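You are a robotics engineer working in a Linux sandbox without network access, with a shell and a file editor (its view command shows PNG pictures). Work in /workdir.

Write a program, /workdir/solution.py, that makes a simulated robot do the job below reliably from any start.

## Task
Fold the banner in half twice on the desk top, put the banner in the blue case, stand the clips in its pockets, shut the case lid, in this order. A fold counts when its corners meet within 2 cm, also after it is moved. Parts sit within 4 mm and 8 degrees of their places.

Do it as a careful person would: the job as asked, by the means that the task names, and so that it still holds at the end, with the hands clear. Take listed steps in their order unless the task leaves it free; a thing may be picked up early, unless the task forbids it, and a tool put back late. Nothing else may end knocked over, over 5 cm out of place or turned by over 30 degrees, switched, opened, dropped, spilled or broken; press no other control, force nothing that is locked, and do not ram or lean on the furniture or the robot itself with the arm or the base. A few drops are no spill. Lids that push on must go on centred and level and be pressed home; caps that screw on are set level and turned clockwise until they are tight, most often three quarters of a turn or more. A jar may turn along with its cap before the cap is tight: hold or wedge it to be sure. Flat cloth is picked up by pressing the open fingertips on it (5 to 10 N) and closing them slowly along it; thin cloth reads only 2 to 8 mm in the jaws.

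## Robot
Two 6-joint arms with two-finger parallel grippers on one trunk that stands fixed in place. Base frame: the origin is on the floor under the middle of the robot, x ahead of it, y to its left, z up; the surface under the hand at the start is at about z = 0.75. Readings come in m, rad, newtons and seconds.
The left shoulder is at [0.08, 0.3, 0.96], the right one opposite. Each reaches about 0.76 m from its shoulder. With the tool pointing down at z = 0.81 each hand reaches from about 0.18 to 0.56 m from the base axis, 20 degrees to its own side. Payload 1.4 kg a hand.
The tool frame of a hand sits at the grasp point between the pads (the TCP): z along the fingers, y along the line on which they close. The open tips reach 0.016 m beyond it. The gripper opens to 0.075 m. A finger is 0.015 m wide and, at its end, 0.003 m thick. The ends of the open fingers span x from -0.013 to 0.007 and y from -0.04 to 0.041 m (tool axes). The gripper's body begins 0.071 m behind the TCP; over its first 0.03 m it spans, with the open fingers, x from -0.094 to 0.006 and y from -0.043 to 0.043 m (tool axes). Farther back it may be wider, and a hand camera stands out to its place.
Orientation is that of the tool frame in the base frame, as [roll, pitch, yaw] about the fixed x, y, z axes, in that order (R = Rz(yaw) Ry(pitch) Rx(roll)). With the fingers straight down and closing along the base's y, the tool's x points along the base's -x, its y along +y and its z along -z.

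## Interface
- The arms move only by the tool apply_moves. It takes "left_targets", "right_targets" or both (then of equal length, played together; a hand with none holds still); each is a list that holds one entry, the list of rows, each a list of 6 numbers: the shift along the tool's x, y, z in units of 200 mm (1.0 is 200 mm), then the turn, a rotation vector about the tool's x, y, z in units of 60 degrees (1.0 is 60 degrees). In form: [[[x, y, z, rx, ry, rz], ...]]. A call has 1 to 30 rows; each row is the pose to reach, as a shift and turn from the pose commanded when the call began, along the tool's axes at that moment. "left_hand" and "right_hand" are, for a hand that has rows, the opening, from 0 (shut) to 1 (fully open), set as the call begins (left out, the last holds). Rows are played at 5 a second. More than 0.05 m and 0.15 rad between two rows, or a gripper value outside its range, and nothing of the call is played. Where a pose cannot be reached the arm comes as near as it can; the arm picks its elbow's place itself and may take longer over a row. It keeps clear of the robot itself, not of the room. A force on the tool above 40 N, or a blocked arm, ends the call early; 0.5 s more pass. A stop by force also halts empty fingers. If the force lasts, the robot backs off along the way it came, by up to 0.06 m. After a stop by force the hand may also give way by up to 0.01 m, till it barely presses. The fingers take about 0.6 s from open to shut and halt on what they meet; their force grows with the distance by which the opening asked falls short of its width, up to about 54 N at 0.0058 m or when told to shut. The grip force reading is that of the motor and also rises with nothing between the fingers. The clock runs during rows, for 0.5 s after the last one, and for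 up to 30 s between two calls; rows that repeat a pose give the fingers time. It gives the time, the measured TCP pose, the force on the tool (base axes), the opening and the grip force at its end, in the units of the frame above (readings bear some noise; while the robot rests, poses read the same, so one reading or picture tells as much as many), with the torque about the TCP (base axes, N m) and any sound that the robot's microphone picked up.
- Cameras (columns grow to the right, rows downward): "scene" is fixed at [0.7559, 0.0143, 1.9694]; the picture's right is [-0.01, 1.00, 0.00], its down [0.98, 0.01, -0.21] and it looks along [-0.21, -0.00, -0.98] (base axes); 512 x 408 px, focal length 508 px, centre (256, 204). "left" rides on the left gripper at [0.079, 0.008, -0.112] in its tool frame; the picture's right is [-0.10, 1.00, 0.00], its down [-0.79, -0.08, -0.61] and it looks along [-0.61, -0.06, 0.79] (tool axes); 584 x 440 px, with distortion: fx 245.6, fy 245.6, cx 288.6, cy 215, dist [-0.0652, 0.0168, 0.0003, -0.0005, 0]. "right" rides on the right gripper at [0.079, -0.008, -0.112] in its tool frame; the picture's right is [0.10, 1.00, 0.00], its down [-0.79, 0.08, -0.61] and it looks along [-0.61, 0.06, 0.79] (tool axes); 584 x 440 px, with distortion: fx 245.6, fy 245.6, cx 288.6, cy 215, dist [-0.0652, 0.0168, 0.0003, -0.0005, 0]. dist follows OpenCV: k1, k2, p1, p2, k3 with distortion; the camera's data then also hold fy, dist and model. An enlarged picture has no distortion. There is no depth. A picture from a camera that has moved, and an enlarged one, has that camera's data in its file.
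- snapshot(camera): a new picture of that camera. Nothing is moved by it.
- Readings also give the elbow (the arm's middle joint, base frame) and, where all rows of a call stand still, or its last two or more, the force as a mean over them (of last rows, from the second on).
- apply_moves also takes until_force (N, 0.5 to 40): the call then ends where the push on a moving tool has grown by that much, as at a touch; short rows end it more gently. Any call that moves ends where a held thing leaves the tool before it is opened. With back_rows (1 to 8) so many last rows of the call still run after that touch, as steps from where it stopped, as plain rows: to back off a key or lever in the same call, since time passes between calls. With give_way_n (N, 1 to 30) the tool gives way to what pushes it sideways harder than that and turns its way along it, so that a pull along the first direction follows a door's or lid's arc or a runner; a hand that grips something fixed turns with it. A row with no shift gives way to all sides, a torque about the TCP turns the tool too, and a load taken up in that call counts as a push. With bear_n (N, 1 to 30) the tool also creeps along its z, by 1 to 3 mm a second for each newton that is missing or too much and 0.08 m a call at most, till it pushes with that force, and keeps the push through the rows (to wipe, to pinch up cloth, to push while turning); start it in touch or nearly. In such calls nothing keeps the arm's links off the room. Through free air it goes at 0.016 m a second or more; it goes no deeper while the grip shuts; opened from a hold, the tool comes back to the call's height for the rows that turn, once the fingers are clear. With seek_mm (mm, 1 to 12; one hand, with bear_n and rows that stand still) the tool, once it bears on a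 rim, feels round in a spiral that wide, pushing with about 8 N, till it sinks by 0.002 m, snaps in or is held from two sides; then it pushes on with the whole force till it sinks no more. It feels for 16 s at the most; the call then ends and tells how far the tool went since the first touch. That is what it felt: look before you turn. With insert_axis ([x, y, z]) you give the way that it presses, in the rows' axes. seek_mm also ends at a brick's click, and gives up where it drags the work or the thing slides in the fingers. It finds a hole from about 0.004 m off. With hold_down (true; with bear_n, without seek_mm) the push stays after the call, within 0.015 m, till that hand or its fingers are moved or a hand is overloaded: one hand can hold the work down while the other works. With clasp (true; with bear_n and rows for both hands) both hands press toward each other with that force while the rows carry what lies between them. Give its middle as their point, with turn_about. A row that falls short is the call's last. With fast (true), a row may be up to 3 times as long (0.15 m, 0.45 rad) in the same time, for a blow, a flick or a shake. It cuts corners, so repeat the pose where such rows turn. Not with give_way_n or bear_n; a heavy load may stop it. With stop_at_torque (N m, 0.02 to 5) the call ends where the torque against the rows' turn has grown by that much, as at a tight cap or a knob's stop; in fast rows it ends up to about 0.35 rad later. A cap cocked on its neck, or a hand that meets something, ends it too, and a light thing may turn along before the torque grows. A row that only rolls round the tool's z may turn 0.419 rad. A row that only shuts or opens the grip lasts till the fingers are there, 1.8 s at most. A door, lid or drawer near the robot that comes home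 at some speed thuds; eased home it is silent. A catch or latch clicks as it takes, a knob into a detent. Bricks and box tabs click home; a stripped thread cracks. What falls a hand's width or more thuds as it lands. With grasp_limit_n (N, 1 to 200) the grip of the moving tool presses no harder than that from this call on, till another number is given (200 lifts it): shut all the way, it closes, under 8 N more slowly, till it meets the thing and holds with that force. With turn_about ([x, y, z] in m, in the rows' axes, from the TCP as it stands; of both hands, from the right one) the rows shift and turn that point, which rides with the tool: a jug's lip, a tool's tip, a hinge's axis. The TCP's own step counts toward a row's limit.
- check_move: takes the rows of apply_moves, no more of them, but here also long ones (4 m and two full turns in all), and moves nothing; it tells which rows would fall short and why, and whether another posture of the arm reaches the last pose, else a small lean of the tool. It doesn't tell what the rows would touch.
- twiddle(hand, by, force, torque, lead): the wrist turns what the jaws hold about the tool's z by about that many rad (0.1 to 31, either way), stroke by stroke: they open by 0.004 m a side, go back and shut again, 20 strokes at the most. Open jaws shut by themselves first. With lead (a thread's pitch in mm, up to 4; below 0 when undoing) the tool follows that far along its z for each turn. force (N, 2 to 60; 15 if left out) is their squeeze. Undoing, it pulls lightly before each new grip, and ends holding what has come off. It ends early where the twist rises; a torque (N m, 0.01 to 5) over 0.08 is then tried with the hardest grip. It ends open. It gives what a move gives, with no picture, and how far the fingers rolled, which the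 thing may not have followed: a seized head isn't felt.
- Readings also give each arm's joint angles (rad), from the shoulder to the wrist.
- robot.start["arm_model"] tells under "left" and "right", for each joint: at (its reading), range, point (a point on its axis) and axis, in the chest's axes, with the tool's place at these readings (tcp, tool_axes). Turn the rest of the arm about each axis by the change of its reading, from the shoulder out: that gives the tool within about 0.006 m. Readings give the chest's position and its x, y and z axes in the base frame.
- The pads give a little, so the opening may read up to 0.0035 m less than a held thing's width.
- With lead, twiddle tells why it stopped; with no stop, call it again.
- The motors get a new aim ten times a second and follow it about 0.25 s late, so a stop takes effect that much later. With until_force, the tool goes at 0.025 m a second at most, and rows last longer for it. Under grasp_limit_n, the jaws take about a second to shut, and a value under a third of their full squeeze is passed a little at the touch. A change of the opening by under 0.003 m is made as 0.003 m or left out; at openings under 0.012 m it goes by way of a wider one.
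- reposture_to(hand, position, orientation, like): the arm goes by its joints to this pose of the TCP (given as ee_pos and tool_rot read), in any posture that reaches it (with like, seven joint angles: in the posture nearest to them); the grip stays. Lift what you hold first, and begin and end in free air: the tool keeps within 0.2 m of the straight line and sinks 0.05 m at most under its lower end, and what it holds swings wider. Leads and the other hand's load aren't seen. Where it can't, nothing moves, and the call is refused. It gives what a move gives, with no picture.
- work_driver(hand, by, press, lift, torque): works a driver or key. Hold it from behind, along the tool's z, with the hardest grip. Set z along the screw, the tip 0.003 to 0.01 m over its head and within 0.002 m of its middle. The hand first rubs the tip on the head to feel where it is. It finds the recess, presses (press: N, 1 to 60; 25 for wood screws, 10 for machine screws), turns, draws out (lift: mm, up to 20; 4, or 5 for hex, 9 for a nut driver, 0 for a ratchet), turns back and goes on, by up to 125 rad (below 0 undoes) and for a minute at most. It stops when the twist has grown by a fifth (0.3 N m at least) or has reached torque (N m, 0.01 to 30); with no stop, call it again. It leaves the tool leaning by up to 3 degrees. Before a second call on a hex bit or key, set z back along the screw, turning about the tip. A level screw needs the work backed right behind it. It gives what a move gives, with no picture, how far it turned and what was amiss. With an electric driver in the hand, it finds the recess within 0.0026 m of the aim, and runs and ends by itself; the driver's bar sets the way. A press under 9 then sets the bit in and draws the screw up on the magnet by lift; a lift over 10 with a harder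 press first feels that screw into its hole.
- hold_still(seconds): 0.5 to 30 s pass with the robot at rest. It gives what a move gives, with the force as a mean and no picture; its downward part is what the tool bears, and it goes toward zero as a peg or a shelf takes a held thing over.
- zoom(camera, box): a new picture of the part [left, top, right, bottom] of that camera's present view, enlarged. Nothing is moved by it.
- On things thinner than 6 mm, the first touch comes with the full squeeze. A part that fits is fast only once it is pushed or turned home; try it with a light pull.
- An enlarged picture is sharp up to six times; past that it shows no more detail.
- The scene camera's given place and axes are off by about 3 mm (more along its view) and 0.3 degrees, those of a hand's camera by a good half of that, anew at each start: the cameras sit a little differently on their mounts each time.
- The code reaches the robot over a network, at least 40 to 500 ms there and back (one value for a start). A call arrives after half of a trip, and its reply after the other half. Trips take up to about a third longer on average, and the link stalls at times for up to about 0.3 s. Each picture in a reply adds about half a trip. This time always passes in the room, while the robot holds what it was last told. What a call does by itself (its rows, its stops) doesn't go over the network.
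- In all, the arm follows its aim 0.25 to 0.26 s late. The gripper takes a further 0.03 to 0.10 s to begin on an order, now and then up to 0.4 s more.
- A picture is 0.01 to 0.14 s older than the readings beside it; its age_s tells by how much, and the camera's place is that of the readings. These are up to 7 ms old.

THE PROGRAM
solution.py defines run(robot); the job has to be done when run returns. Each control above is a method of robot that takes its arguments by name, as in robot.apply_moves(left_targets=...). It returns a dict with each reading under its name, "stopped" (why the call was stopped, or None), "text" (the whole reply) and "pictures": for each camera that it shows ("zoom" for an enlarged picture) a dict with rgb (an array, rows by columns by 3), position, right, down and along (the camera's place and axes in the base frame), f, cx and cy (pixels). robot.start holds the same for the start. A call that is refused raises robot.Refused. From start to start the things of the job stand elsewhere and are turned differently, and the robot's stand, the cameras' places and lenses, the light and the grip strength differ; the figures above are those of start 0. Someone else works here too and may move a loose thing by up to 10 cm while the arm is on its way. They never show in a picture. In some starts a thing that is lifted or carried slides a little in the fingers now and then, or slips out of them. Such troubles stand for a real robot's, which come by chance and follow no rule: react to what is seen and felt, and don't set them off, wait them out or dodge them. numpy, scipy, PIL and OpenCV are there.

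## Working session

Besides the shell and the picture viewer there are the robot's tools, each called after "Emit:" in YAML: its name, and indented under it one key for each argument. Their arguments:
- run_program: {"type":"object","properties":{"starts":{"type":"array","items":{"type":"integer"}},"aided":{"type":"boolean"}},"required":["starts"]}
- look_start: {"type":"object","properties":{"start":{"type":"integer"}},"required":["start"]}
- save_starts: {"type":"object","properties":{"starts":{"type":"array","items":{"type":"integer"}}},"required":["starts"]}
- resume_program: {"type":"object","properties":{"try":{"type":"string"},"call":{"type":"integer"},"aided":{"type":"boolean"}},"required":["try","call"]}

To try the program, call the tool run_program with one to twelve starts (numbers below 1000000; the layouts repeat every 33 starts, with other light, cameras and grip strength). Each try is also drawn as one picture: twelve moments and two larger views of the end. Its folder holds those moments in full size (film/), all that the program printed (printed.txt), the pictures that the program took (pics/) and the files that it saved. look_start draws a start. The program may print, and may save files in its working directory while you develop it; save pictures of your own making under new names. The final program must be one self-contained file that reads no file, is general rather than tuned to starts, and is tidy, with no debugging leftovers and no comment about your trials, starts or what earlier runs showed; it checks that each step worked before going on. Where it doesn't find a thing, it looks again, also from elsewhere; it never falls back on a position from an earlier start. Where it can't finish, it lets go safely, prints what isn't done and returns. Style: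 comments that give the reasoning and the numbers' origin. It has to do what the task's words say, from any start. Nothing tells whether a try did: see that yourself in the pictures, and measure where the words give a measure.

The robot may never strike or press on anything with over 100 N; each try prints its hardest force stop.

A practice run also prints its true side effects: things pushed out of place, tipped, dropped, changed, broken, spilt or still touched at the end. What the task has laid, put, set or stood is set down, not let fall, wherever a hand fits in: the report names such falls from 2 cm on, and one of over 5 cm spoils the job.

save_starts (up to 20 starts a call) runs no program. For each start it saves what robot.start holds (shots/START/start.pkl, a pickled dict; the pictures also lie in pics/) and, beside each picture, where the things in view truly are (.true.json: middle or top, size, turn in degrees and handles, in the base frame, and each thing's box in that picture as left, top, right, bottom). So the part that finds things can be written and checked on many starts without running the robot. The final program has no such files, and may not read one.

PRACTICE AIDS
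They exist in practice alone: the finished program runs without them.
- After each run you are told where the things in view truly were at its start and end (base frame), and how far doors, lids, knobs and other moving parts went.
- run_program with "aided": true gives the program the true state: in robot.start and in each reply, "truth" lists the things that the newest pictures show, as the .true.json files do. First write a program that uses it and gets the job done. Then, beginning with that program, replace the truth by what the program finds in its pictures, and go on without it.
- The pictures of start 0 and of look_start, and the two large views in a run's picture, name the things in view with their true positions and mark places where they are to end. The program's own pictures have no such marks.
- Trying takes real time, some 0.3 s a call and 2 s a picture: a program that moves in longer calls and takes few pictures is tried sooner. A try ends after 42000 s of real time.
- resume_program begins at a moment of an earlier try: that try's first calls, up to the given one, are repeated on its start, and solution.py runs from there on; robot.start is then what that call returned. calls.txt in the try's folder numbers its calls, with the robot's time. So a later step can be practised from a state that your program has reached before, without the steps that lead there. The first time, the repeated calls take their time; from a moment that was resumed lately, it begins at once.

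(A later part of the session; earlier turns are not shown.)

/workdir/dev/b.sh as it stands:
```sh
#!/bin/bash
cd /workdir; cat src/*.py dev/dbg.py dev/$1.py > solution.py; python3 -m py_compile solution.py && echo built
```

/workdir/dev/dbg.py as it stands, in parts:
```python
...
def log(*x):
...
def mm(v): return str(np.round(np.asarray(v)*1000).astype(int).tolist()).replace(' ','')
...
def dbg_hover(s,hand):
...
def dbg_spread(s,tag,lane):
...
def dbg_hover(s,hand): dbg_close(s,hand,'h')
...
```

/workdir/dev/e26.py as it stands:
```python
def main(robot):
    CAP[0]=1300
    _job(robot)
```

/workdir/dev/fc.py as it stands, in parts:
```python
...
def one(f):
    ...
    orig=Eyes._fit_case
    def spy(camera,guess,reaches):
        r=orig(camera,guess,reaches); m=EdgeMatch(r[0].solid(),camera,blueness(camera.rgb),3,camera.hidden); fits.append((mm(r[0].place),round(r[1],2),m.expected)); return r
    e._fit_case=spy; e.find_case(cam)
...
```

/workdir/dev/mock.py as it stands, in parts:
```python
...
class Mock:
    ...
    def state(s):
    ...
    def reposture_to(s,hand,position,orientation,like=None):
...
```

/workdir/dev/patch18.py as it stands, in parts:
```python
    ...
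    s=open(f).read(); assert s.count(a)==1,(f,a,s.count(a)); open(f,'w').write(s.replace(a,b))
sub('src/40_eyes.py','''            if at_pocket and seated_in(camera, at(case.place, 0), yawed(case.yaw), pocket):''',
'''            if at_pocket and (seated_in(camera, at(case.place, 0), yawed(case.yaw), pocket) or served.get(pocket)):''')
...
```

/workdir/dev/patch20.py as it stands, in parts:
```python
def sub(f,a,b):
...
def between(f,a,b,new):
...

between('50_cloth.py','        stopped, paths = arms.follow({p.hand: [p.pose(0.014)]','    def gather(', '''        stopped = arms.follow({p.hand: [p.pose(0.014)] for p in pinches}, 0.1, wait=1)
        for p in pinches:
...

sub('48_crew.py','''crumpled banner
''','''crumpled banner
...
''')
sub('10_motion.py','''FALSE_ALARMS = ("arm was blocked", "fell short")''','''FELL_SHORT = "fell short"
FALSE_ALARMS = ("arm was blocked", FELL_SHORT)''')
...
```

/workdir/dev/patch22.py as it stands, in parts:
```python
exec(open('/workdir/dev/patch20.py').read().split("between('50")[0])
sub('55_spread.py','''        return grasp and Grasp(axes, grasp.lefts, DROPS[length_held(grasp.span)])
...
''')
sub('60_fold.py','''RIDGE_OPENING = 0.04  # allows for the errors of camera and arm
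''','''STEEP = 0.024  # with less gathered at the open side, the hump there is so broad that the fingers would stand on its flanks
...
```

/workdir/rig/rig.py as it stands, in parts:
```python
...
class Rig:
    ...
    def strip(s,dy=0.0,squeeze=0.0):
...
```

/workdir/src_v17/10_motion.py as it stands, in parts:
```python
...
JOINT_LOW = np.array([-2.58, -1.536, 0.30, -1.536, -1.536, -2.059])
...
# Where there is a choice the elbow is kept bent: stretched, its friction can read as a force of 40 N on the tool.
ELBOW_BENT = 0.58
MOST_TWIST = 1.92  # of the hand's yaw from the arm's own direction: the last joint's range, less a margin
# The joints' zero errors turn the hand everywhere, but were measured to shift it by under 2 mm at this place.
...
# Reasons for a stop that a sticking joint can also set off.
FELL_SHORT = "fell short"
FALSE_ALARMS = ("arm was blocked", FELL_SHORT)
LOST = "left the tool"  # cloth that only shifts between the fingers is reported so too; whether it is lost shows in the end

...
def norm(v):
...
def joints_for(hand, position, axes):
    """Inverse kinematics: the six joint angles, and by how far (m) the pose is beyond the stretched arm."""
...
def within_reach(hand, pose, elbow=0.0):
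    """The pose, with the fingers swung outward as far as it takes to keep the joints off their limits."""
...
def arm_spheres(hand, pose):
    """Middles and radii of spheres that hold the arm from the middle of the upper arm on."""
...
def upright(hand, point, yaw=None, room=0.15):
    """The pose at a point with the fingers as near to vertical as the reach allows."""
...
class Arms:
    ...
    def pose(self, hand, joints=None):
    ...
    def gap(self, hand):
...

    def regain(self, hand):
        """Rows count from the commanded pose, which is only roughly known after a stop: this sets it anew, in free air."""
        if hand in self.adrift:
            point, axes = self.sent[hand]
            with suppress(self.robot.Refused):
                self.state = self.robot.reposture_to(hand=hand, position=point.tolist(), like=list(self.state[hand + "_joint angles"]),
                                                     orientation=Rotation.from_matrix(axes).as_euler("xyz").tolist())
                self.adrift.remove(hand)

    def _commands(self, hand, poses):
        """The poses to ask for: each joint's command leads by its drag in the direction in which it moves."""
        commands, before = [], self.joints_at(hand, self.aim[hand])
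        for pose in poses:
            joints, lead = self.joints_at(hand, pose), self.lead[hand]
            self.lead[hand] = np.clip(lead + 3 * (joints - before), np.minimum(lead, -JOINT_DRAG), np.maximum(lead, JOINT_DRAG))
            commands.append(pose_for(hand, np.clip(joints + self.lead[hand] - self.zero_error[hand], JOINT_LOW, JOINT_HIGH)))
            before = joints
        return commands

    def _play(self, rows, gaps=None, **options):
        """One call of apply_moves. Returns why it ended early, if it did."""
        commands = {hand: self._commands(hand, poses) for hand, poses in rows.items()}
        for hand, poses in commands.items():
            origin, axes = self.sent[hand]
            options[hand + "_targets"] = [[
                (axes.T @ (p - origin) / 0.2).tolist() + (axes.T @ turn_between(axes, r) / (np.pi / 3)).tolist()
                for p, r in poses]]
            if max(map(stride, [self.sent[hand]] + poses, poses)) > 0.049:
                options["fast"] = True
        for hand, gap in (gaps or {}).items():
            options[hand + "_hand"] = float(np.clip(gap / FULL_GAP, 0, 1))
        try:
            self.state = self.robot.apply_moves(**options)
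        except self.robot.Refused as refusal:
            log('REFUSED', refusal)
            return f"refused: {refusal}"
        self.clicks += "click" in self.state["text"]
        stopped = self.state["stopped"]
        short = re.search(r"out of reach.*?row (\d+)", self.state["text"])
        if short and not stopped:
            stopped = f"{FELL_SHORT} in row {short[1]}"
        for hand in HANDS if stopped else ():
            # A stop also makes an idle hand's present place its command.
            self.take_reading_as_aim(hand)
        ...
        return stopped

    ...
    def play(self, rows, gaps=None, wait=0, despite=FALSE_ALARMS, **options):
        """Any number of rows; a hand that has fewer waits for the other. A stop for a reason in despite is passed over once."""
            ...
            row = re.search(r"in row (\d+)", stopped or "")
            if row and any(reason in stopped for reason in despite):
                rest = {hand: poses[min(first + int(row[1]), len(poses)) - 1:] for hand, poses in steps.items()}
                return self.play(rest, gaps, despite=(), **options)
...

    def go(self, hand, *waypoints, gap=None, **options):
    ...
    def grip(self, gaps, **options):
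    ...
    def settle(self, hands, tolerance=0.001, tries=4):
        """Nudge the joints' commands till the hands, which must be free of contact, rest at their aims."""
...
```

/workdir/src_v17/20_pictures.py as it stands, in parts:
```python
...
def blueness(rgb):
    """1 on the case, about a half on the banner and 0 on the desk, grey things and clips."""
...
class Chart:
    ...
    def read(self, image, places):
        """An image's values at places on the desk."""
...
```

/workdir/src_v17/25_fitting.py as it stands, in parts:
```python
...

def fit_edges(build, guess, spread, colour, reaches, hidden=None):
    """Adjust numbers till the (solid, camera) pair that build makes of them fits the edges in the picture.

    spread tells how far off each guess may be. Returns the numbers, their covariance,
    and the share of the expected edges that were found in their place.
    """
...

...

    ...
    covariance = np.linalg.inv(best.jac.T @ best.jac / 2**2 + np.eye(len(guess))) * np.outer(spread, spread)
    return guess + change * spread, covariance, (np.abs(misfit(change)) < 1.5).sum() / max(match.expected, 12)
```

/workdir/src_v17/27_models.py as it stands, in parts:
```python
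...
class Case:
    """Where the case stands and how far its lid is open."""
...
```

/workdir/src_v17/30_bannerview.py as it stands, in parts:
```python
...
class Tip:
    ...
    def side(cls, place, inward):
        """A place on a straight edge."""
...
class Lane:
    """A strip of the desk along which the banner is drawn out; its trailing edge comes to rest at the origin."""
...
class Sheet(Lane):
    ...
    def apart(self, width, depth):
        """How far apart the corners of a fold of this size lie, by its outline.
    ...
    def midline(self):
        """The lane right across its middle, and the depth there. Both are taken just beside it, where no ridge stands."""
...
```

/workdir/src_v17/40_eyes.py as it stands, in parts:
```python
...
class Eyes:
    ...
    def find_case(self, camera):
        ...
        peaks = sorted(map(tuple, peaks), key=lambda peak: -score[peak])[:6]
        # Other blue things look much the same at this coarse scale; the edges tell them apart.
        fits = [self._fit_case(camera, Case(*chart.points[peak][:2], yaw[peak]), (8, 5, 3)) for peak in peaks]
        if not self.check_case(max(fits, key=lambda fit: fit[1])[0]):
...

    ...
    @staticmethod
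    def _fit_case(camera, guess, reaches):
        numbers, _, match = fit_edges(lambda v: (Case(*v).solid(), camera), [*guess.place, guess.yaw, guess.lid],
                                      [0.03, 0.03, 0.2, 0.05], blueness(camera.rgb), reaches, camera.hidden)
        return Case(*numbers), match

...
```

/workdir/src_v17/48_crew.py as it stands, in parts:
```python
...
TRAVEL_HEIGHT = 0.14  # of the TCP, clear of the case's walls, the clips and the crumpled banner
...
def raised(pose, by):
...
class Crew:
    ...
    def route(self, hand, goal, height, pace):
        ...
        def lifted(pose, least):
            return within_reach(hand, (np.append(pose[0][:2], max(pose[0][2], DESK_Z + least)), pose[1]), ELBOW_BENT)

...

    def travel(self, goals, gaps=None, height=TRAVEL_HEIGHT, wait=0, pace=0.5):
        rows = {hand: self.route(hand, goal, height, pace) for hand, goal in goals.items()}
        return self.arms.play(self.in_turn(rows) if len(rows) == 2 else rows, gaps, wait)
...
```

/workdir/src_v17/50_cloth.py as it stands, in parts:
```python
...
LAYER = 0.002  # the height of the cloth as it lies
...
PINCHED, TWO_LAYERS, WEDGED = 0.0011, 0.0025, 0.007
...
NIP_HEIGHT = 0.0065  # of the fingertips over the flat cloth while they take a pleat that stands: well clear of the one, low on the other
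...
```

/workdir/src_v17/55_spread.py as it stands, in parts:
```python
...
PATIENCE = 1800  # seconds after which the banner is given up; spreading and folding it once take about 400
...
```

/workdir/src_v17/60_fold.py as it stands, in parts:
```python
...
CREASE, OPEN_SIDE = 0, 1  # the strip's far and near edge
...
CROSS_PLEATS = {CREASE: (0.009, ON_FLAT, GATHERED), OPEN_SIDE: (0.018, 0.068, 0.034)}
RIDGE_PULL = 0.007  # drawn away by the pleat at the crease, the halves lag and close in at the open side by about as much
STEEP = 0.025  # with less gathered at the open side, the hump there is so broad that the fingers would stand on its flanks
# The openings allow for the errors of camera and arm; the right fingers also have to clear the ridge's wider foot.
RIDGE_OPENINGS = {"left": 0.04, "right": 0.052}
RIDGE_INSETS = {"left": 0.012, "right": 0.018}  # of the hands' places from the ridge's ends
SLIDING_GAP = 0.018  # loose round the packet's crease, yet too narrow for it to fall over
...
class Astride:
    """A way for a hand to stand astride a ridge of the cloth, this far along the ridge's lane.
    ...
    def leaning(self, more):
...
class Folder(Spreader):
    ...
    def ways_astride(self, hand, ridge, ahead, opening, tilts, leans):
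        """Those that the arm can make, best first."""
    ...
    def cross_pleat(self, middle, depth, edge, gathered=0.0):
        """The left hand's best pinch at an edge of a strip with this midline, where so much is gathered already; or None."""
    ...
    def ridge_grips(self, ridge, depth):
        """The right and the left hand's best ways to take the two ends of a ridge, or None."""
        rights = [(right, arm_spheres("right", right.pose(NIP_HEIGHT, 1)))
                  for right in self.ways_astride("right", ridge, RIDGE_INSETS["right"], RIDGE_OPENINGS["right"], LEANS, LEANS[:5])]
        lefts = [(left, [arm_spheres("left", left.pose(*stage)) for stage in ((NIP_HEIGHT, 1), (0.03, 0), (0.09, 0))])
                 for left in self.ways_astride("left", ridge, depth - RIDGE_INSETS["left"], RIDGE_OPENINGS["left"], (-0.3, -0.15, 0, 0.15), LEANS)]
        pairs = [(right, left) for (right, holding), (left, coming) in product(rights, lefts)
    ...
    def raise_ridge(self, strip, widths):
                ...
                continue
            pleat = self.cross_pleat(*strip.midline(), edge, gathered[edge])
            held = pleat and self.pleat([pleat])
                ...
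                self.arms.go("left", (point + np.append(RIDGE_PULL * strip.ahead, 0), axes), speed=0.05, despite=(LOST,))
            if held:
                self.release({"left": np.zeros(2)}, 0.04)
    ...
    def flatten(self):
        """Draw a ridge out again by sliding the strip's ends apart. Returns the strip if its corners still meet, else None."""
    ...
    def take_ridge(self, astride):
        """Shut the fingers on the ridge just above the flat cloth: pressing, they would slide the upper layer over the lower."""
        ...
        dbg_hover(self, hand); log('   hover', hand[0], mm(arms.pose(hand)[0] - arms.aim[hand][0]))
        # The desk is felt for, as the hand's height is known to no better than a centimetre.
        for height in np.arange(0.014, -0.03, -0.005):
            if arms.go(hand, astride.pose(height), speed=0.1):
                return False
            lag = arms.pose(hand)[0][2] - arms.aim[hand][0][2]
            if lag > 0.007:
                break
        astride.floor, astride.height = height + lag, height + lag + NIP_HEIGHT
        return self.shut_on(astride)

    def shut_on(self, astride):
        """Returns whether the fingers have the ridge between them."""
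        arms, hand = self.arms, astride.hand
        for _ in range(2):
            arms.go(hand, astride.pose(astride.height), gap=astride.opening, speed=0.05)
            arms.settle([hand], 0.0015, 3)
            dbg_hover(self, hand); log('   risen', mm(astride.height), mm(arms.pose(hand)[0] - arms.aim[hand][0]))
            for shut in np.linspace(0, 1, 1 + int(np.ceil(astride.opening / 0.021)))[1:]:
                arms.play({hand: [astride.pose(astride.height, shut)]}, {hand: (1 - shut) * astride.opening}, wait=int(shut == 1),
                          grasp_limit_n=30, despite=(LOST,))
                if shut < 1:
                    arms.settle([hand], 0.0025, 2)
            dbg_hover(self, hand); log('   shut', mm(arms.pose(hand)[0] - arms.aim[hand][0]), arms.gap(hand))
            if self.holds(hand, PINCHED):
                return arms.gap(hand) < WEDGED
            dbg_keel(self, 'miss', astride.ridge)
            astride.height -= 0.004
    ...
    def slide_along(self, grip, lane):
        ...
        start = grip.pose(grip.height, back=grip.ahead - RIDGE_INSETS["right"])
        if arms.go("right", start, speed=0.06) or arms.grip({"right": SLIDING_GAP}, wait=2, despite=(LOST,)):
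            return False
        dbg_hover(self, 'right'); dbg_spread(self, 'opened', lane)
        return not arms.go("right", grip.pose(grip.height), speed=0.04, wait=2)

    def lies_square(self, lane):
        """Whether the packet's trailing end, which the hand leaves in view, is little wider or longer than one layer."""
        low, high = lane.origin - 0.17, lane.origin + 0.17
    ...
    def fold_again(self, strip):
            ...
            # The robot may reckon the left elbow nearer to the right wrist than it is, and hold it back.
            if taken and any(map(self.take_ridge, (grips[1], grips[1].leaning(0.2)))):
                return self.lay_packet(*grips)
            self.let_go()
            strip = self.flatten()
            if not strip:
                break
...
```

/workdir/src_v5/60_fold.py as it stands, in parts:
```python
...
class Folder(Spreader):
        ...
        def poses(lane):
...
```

```bash
cd /workdir; cat > dev/patch30.py <<'EOF'
exec(open('/workdir/dev/patch20.py').read().split("between('50")[0])
# case finder
sub('25_fitting.py','def fit_edges(build, guess, spread, colour, reaches, hidden=None):','def fit_edges(build, guess, spread, colour, reaches, hidden=None, fewest=12):')
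sub('25_fitting.py','and the share of the expected edges that were found in their place.','and the share of the expected edges, which count as no fewer than fewest, that were found in their place.')
sub('25_fitting.py','max(match.expected, 12)','max(match.expected, fewest)')
sub('40_eyes.py','''the edges tell them apart.
        fits = [self._fit_case(camera, Case(*chart.points[peak][:2], yaw[peak]), (8, 5, 3)) for peak in peaks]''','''the edges tell them apart, of which the case shows 450 or more.
        fits = [self._fit_case(camera, Case(*chart.points[peak][:2], yaw[peak]), (8, 5, 3), fewest=350) for peak in peaks]''')
sub('40_eyes.py','def _fit_case(camera, guess, reaches):','def _fit_case(camera, guess, reaches, **options):')
sub('40_eyes.py','''blueness(camera.rgb), reaches, camera.hidden)
        return Case(*numbers)''','''blueness(camera.rgb), reaches, camera.hidden, **options)
        return Case(*numbers)''')
# elbow
sub('10_motion.py','''ELBOW_BENT = 0.58
''','''ELBOW_BENT, ELBOW_WELL_BENT = 0.58, 0.75
''')
between('10_motion.py','    def regain(','    def _commands(','''    def elbow(self, hand):
        return self.state[hand + "_joint angles"][3]

    def regain(self, hand):
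        """Set the commanded pose and the posture anew, in free air.

        Rows count from the commanded pose, which is only roughly known after a stop.
        And an elbow that has gone through the straight stays on that side, where the arm sweeps far wider than planned.
        """
        if hand in self.adrift or self.elbow(hand) < JOINT_LOW[2] + 0.1:
            point, axes = within_reach(hand, self.sent[hand], ELBOW_WELL_BENT)
            joints = joints_for(hand, point, axes)[0]
            like = np.array(self.state[hand + "_joint angles"])
            like[[1, 3, 4]] = joints[1:4]
            with suppress(self.robot.Refused):
                self.state = self.robot.reposture_to(hand=hand, position=point.tolist(), like=like.tolist(),
                                                     orientation=Rotation.from_matrix(axes).as_euler("xyz").tolist())
                self.sent[hand], self.aim[hand] = (point, axes), self.pose(hand, joints + self.zero_error[hand] - self.lead[hand])
                self.adrift.discard(hand)

''')
sub('48_crew.py','pose[1]), ELBOW_BENT)','pose[1]), ELBOW_WELL_BENT)')
sub('48_crew.py','''    def travel(self, goals, gaps=None, height=TRAVEL_HEIGHT, wait=0, pace=0.5):
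''','''    def bend_elbow(self, hand):
        """An arm that has been pushed nearly straight is first lifted slowly, and its posture checked."""
        arms = self.arms
        if arms.elbow(hand) < ELBOW_BENT:
            arms.go(hand, within_reach(hand, raised(arms.aim[hand], 0.04), ELBOW_WELL_BENT), speed=0.08, wait=1)
            log('BEND ELBOW', hand, arms.elbow(hand))
            arms.regain(hand)

    def travel(self, goals, gaps=None, height=TRAVEL_HEIGHT, wait=0, pace=0.5):
        for hand in goals:
            self.bend_elbow(hand)
''')
# slight shortfalls
sub('10_motion.py','''FELL_SHORT = "fell short"
''','''FELL_SHORT = "fell short"
NEARLY = "nearly reached"  # short by less than the joints' friction leaves anyway
''')
sub('10_motion.py','''            stopped = f"{FELL_SHORT} in row {short[1]}"
''','''            lacks = [max(float(m), float(rad) / 15) for m, rad in re.findall(r"short by ([\\d.]+) m and ([\\d.]+) rad", self.state["text"])]
            stopped = f"{NEARLY if max(lacks, default=1) < 0.0065 else FELL_SHORT} in row {short[1]}"
''')
sub('10_motion.py','''            if row and any(reason in stopped for reason in despite):
''','''            if row and NEARLY in stopped:
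                rest = {hand: poses[first + int(row[1]):] for hand, poses in steps.items()}
                return self.play(rest, gaps, despite=despite, **options) if all(rest.values()) else None
            if row and any(reason in stopped for reason in despite):
''')
between('60_fold.py','        if arms.go("right", start, speed=0.06)','    def lies_square(','''        arms.go("right", start, speed=0.06)
        arms.grip({"right": SLIDING_GAP}, wait=2, despite=FALSE_ALARMS + (LOST,))
        dbg_hover(self, 'right'); dbg_spread(self, 'opened', lane)
        arms.go("right", grip.pose(grip.height), speed=0.04, wait=2)
        return norm(arms.pose("right")[0] - grip.pose(grip.height)[0]) < 0.025

''')
# second fold
between('60_fold.py','RIDGE_PULL = ','RIDGE_INSETS','''# Drawn away by the pleat at the crease, the halves lag and close in at the open side by about as much.
RIDGE_PULL = 0.007
# Gathered at the open side: with less than the first, the hump there is so broad that the fingers would stand on its flanks;
# from the second on it stands by itself, and pushed together any further it would lean and get a flat top.
STEEP, STANDING = 0.025, 0.03
RIDGE_OPENING = 0.04  # allows for the errors of camera and arm
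RIDGE_FOOT = 0.028  # the ridge takes up three bends of the banner, 63 mm, of which some 35 mm are gathered
''')
sub('60_fold.py','RIDGE_OPENINGS["right"]','RIDGE_OPENING')
sub('60_fold.py','RIDGE_OPENINGS["left"]','RIDGE_OPENING')
between('60_fold.py','            pleat = self.cross_pleat(*strip.midline(), edge, gathered[edge])','            if held:','''            middle, depth = strip.midline()
            pleat = self.cross_pleat(middle, depth, edge, gathered[edge])
            if pleat and edge == OPEN_SIDE and gathered[edge] > STANDING:
                held = self.take_ridge(Astride("left", middle, (pleat.anchor - middle.origin) @ middle.ahead, RIDGE_OPENING, pleat.tilt, 0))
            else:
                held = pleat and self.pleat([pleat])
            whole = held and (edge == CREASE or self.arms.gap("left") > TWO_LAYERS)
            if held and edge == CREASE:
                # A hand that is tilted outward has pulled already as it pressed, and a second pull need only make up what is lacking.
                pull = min(RIDGE_PULL * max(0.0, 1 - pleat.tilt / 0.5), 0.7 * (STANDING - gathered[OPEN_SIDE]))
                point, axes = self.arms.aim["left"]
                self.arms.go("left", (point + np.append(pull * strip.ahead, 0), axes), speed=0.05, despite=(LOST,))
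''')
between('60_fold.py','        # The desk is felt for','    def shut_on(','''        # The desk is felt for, as the hand's height is known to no better than a centimetre.
        lags = []
        for height in np.arange(0.014, -0.03, -0.005):
            if arms.go(hand, astride.pose(height), speed=0.1):
                return False
            lags.append(arms.pose(hand)[0][2] - arms.aim[hand][0][2])
            if lags[-1] > 0.007 + np.clip(min(lags), 0, 0.004):
                break
        astride.floor = height + lags[-1]
        astride.height = astride.floor + NIP_HEIGHT - LAYER
        self.iron(astride)
        return self.shut_on(astride)

    def iron(self, astride):
        """Bring the fingers down close beside the ridge's foot: a flank that sags or leans is pushed upright."""
        arms, hand = self.arms, astride.hand
        above, below = (astride.pose(astride.floor + height, 1 - RIDGE_FOOT / astride.opening) for height in (0.013, -0.005))
        arms.go(hand, above, speed=0.06)
        arms.settle([hand], 0.002, 2)
        arms.grip({hand: RIDGE_FOOT}, grasp_limit_n=30, despite=(LOST,))
        dbg_hover(self, hand)
        arms.go(hand, below, speed=0.04, wait=1, despite=(LOST,))
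        dbg_hover(self, hand); log('   ironed', mm(arms.pose(hand)[0] - arms.aim[hand][0]), arms.gap(hand))
        astride.opening = RIDGE_FOOT

''')
sub('60_fold.py','any(map(self.take_ridge, (grips[1], grips[1].leaning(0.2))))','any(map(self.take_ridge, [grips[1], grips[1].leaning(0.2)]))')
sub('60_fold.py','''        rights = [(right, arm_spheres("right", right.pose(NIP_HEIGHT, 1)))
                  for right in self.ways_astride("right", ridge, RIDGE_INSETS''','''        # The left hand's pleats leave the ridge's top leaning a little to its side.
        top = Lane(ridge.point(0, 0.003), ridge.slant)
        rights = [(right, arm_spheres("right", right.pose(NIP_HEIGHT, 1)))
                  for right in self.ways_astride("right", top, RIDGE_INSETS''')
sub('60_fold.py','''            strip = self.flatten()
            if not strip:''','''            strip = self.arms.state["time"] < PATIENCE and self.flatten()
            if not strip:''')
EOF
python3 dev/patch30.py && sed -i 's/def spy(camera,guess,reaches):/def spy(camera,guess,reaches,**k):/; s/r=orig(camera,guess,reaches);/r=orig(camera,guess,reaches,**k);/; s#^fs=.*#fs=sorted(glob.glob("/workdir/runs/054*/pics/000_scene.png"))#' dev/fc.py && sed -i 's/1300/760/' dev/e26.py && dev/b.sh e26 && (timeout 100 python3 dev/fc.py | cut -c1-150); grep -n "reposture\|joint angles" dev/mock.py | cut -c1-220
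```

```text
built
054_start134 [380,-261] [('[380,-261]', np.float64(0.68), 602), ('[423,-266]', np.float64(0.24), 598), ('[338,-262]', np.float64(0.2), 601)]
054_start135 [434,-308] [('[434,-308]', np.float64(0.59), 651), ('[476,-309]', np.float64(0.33), 690), ('[434,-254]', np.float64(0.29), 604)]
054_start138 [436,-266] [('[436,-266]', np.float64(0.83), 516), ('[436,-208]', np.float64(0.47), 518), ('[394,-266]', np.float64(0.31), 510)]
054_start139 [436,-313] [('[436,-313]', np.float64(0.85), 447), ('[436,-254]', np.float64(0.46), 451), ('[392,-312]', np.float64(0.38), 449)]
054_start142 [481,-263] [('[481,-263]', np.float64(0.67), 597), ('[697,-396]', np.float64(0.15), 516), ('[510,-765]', np.float64(0.0), 134)]
054_start145 [431,-110] [('[431,-110]', np.float64(0.86), 629), ('[390,-109]', np.float64(0.42), 533), ('[549,-743]', np.float64(0.05), 242)]
054_start147 [432,-165] [('[432,-165]', np.float64(0.77), 600), ('[595,-854]', np.float64(0.07), 30), ('[780,194]', np.float64(0.03), 640)]
054_start148 [433,-514] [('[433,-514]', np.float64(0.83), 642), ('[471,-515]', np.float64(0.44), 623), ('[799,-569]', np.float64(0.21), 535)]
054_start149 [439,-516] [('[439,-516]', np.float64(0.74), 642), ('[480,-517]', np.float64(0.43), 649), ('[780,-590]', np.float64(0.14), 598)]
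054_start156 [378,-159] [('[378,-159]', np.float64(0.9), 535), ('[336,-159]', np.float64(0.33), 527), ('[513,-848]', np.float64(0.19), 512)]
054_start157 [396,-263] [('[396,-263]', np.float64(0.84), 539), ('[354,-263]', np.float64(0.32), 533), ('[488,162]', np.float64(0.11), 532)]
054_start158 [443,-216] [('[443,-216]', np.float64(0.69), 639), ('[400,-224]', np.float64(0.24), 529), ('[500,-775]', np.float64(0.0), 183)]
36:            p,R=pose_for(h,s.q[h]); r.update({h+'_ee_pos':p.tolist(),h+'_tool_rot':Rotation.from_matrix(R).as_euler('xyz').tolist(),h+'_finger_gap':s.gap[h],h+'_force':[0,0,0],h+'_joint angles':[0]*7,h+'_elbow':arm_sp
38:    def reposture_to(s,hand,position,orientation,like=None):
```

```bash
cd /workdir; (timeout 170 python3 dev/mock.py 3 > v/m1.txt 2>&1 &  CLOTH=1 timeout 170 python3 dev/mock.py 1 > v/m2.txt 2>&1; wait); tail -n 12 v/m1.txt | cut -c1-200; echo; tail -n 45 v/m2.txt | cut -c1-160
```

```text
[722.8|58] sight l [0,0] 23 foot 0 0.99
[725.6|58] pick l [457,469] yaw 23 tilt 0.0 twist 0.0 off [0,0,3]
[726.5|58] gap 0.024
[728.0|58] BEND ELBOW left 0
[735.2|58] put l [310,35] off [0,-1,-3] [0, 0, 0]
[738.7|58] BEND ELBOW left 0
[746.7|59] BEND ELBOW right 0
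[750.8|59] sight r [0,-2] 59 foot 0 1.0
[753.6|59] pick r [310,33] yaw 59 tilt 0 twist 3.1 off [0,0,2]
[754.5|59] gap 0.024
[756.0|59] BEND ELBOW right 0
[757.0|59] TIME UP

[387.8|30] MOCK low right 0.744
[388.7|30] MOCK low right 0.748
[391.6|30] MOCK low right 0.747
[391.6|30] MOCK low right 0.74
[391.6|30] MOCK low right 0.74
[393.3|30]    ironed [0,0,2] 0.028
[393.3|30] MOCK low right 0.746
[394.4|30] MOCK low right 0.748
[395.3|30]    risen -21 [0,0,0]
[395.3|30] MOCK low right 0.748
[396.4|30] MOCK low right 0.748
[396.4|30] MOCK low right 0.748
[397.5|30]    shut [0,0,0] 0.003
[397.5|30]   keel right [[0,-195,4],[0,-195,4],[0,189,4],[0,189,4]] [0.04, 0.003]
[399.4|31] BEND ELBOW left 0
[403.3|31]    hover l [1,0,3]
[410.9|31] MOCK low left 0.749
[413.8|31] MOCK low left 0.75
[413.8|31] MOCK low left 0.743
[413.8|31] MOCK low left 0.743
[415.5|31]    ironed [1,0,2] 0.028
[415.5|31] MOCK low left 0.749
[417.5|31]    risen -19 [0,0,0]
[419.5|31] MOCK low left 0.746
[420.4|31] MOCK low left 0.742
[420.4|31] MOCK low left 0.742
[421.5|31]    shut [0,0,0] 0.003
[421.5|31]   keel left [[0,-192,4],[0,-192,4],[0,192,4],[0,192,4]] [0.003, 0.003]
[421.5|37] plan [368,141] [(-0.15, 0.6), (0.75, 0.0)] ('[404,262]', -1.5) 1.3
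[432.6|37]    still [[140,-415,-229],[140,-415,-229],[140,-31,-229],[140,-31,-229]] span 118
[448.1|38]    down [[119,-76,-9],[119,-76,-9],[-264,-49,-9],[-264,-49,-9]] span 117
[452.9|38] BEND ELBOW left 0
[461.2|38]    opened 0 [[0,-74,4],[0,-74,4],[0,-74,4],[0,-74,4]]
[464.1|38]    FOLD2 149 tail -1 0 [[0,-74,4],[0,-74,4],[0,-74,4],[0,-74,4]]
[464.1|39] case [435,-315] [ -0. 105.] 1.0
[466.3|39]    risen -23 [-1,-1,-1]
[467.6|39]    shut [-1,-1,-1] 0.003
[477.8|39]    inside 0 [[-44,-100,4],[-44,-100,4],[-44,-100,4],[-44,-100,4]]
[482.6|39] BEND ELBOW right 0
[487.5|39] case [435,-315] [ -0. 105.] 0.83
[487.5|40] sheet [466,-214] -1.57 w 151 d [200,200,200,200,201] ext [201,151] corners [('1', 90), ('2', 90)] A 0.03
[487.5|40] STOWED x [-44,107] y [-100,101] rim [115,109]
[487.5|40] FOLD3 true 0 True [[201,-75,4],[201,-75,4],[201,-75,4],[201,-75,4]]
[487.5|40] checkpoint fold3_387 387
[487.5|40]   ban stowed [[391,-415,4],[391,-415,4],[391,-415,4],[391,-415,4]] 0 -750 [0,0,0,0]
```

```bash
cd /workdir; sed -i "s/h+'_joint angles':\[0\]\*7/h+'_joint angles':list(np.insert(s.q[h],2,0))/" dev/mock.py; (CLOTH=1 FAILS=1 timeout 100 python3 dev/mock.py 24 > v/m1.txt 2>&1 &  CLOTH=1 timeout 100 python3 dev/mock.py 13 > v/m2.txt 2>&1; wait); for f in v/m1.txt v/m2.txt; do grep -c BEND $f; grep -v "MOCK low" $f | tail -n 6 | cut -c1-160; grep -n "Error\|Traceback" $f; done; cp -r src src_v18
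```

```text
0
[443.4|39] case [385,-165] [ -0. 105.] 0.93
[443.4|40] sheet [416,-64] -1.58 w 150 d [202,200,202,202,200] ext [202,152] corners [('0', 91), ('2', 90)] A 0.03
[443.4|40] STOWED x [-44,107] y [-100,102] rim [110,112]
[443.4|40] FOLD3 true 0 True [[202,-74,4],[202,-74,4],[202,-74,4],[202,-74,4]]
[443.4|40] checkpoint fold3_353 353
[443.4|41]   ban stowed [[341,-265,4],[341,-265,4],[341,-265,4],[341,-265,4]] 0 -750 [0,0,0,0]
0
[385.4|38] case [435,-115] [ -0. 105.] 1.0
[385.4|39] sheet [465,-14] -1.57 w 151 d [200,201,201,200,200] ext [201,152] corners [('2', 90), ('3', 88)] A 0.03
[385.4|39] STOWED x [-45,107] y [-101,100] rim [98,98]
[385.4|39] FOLD3 true 0 True [[201,-73,4],[201,-73,4],[201,-73,4],[201,-73,4]]
[385.4|39] checkpoint fold3_297 297
[385.4|39]   ban stowed [[391,-215,4],[391,-215,4],[391,-215,4],[391,-215,4]] 0 -750 [0,0,0,0]
```

```bash
cd /workdir; dev/b.sh e26; cat dev/e26.py; diff -rq src src_v18
```

```text
built
def main(robot):
    CAP[0]=760
    _job(robot)
```

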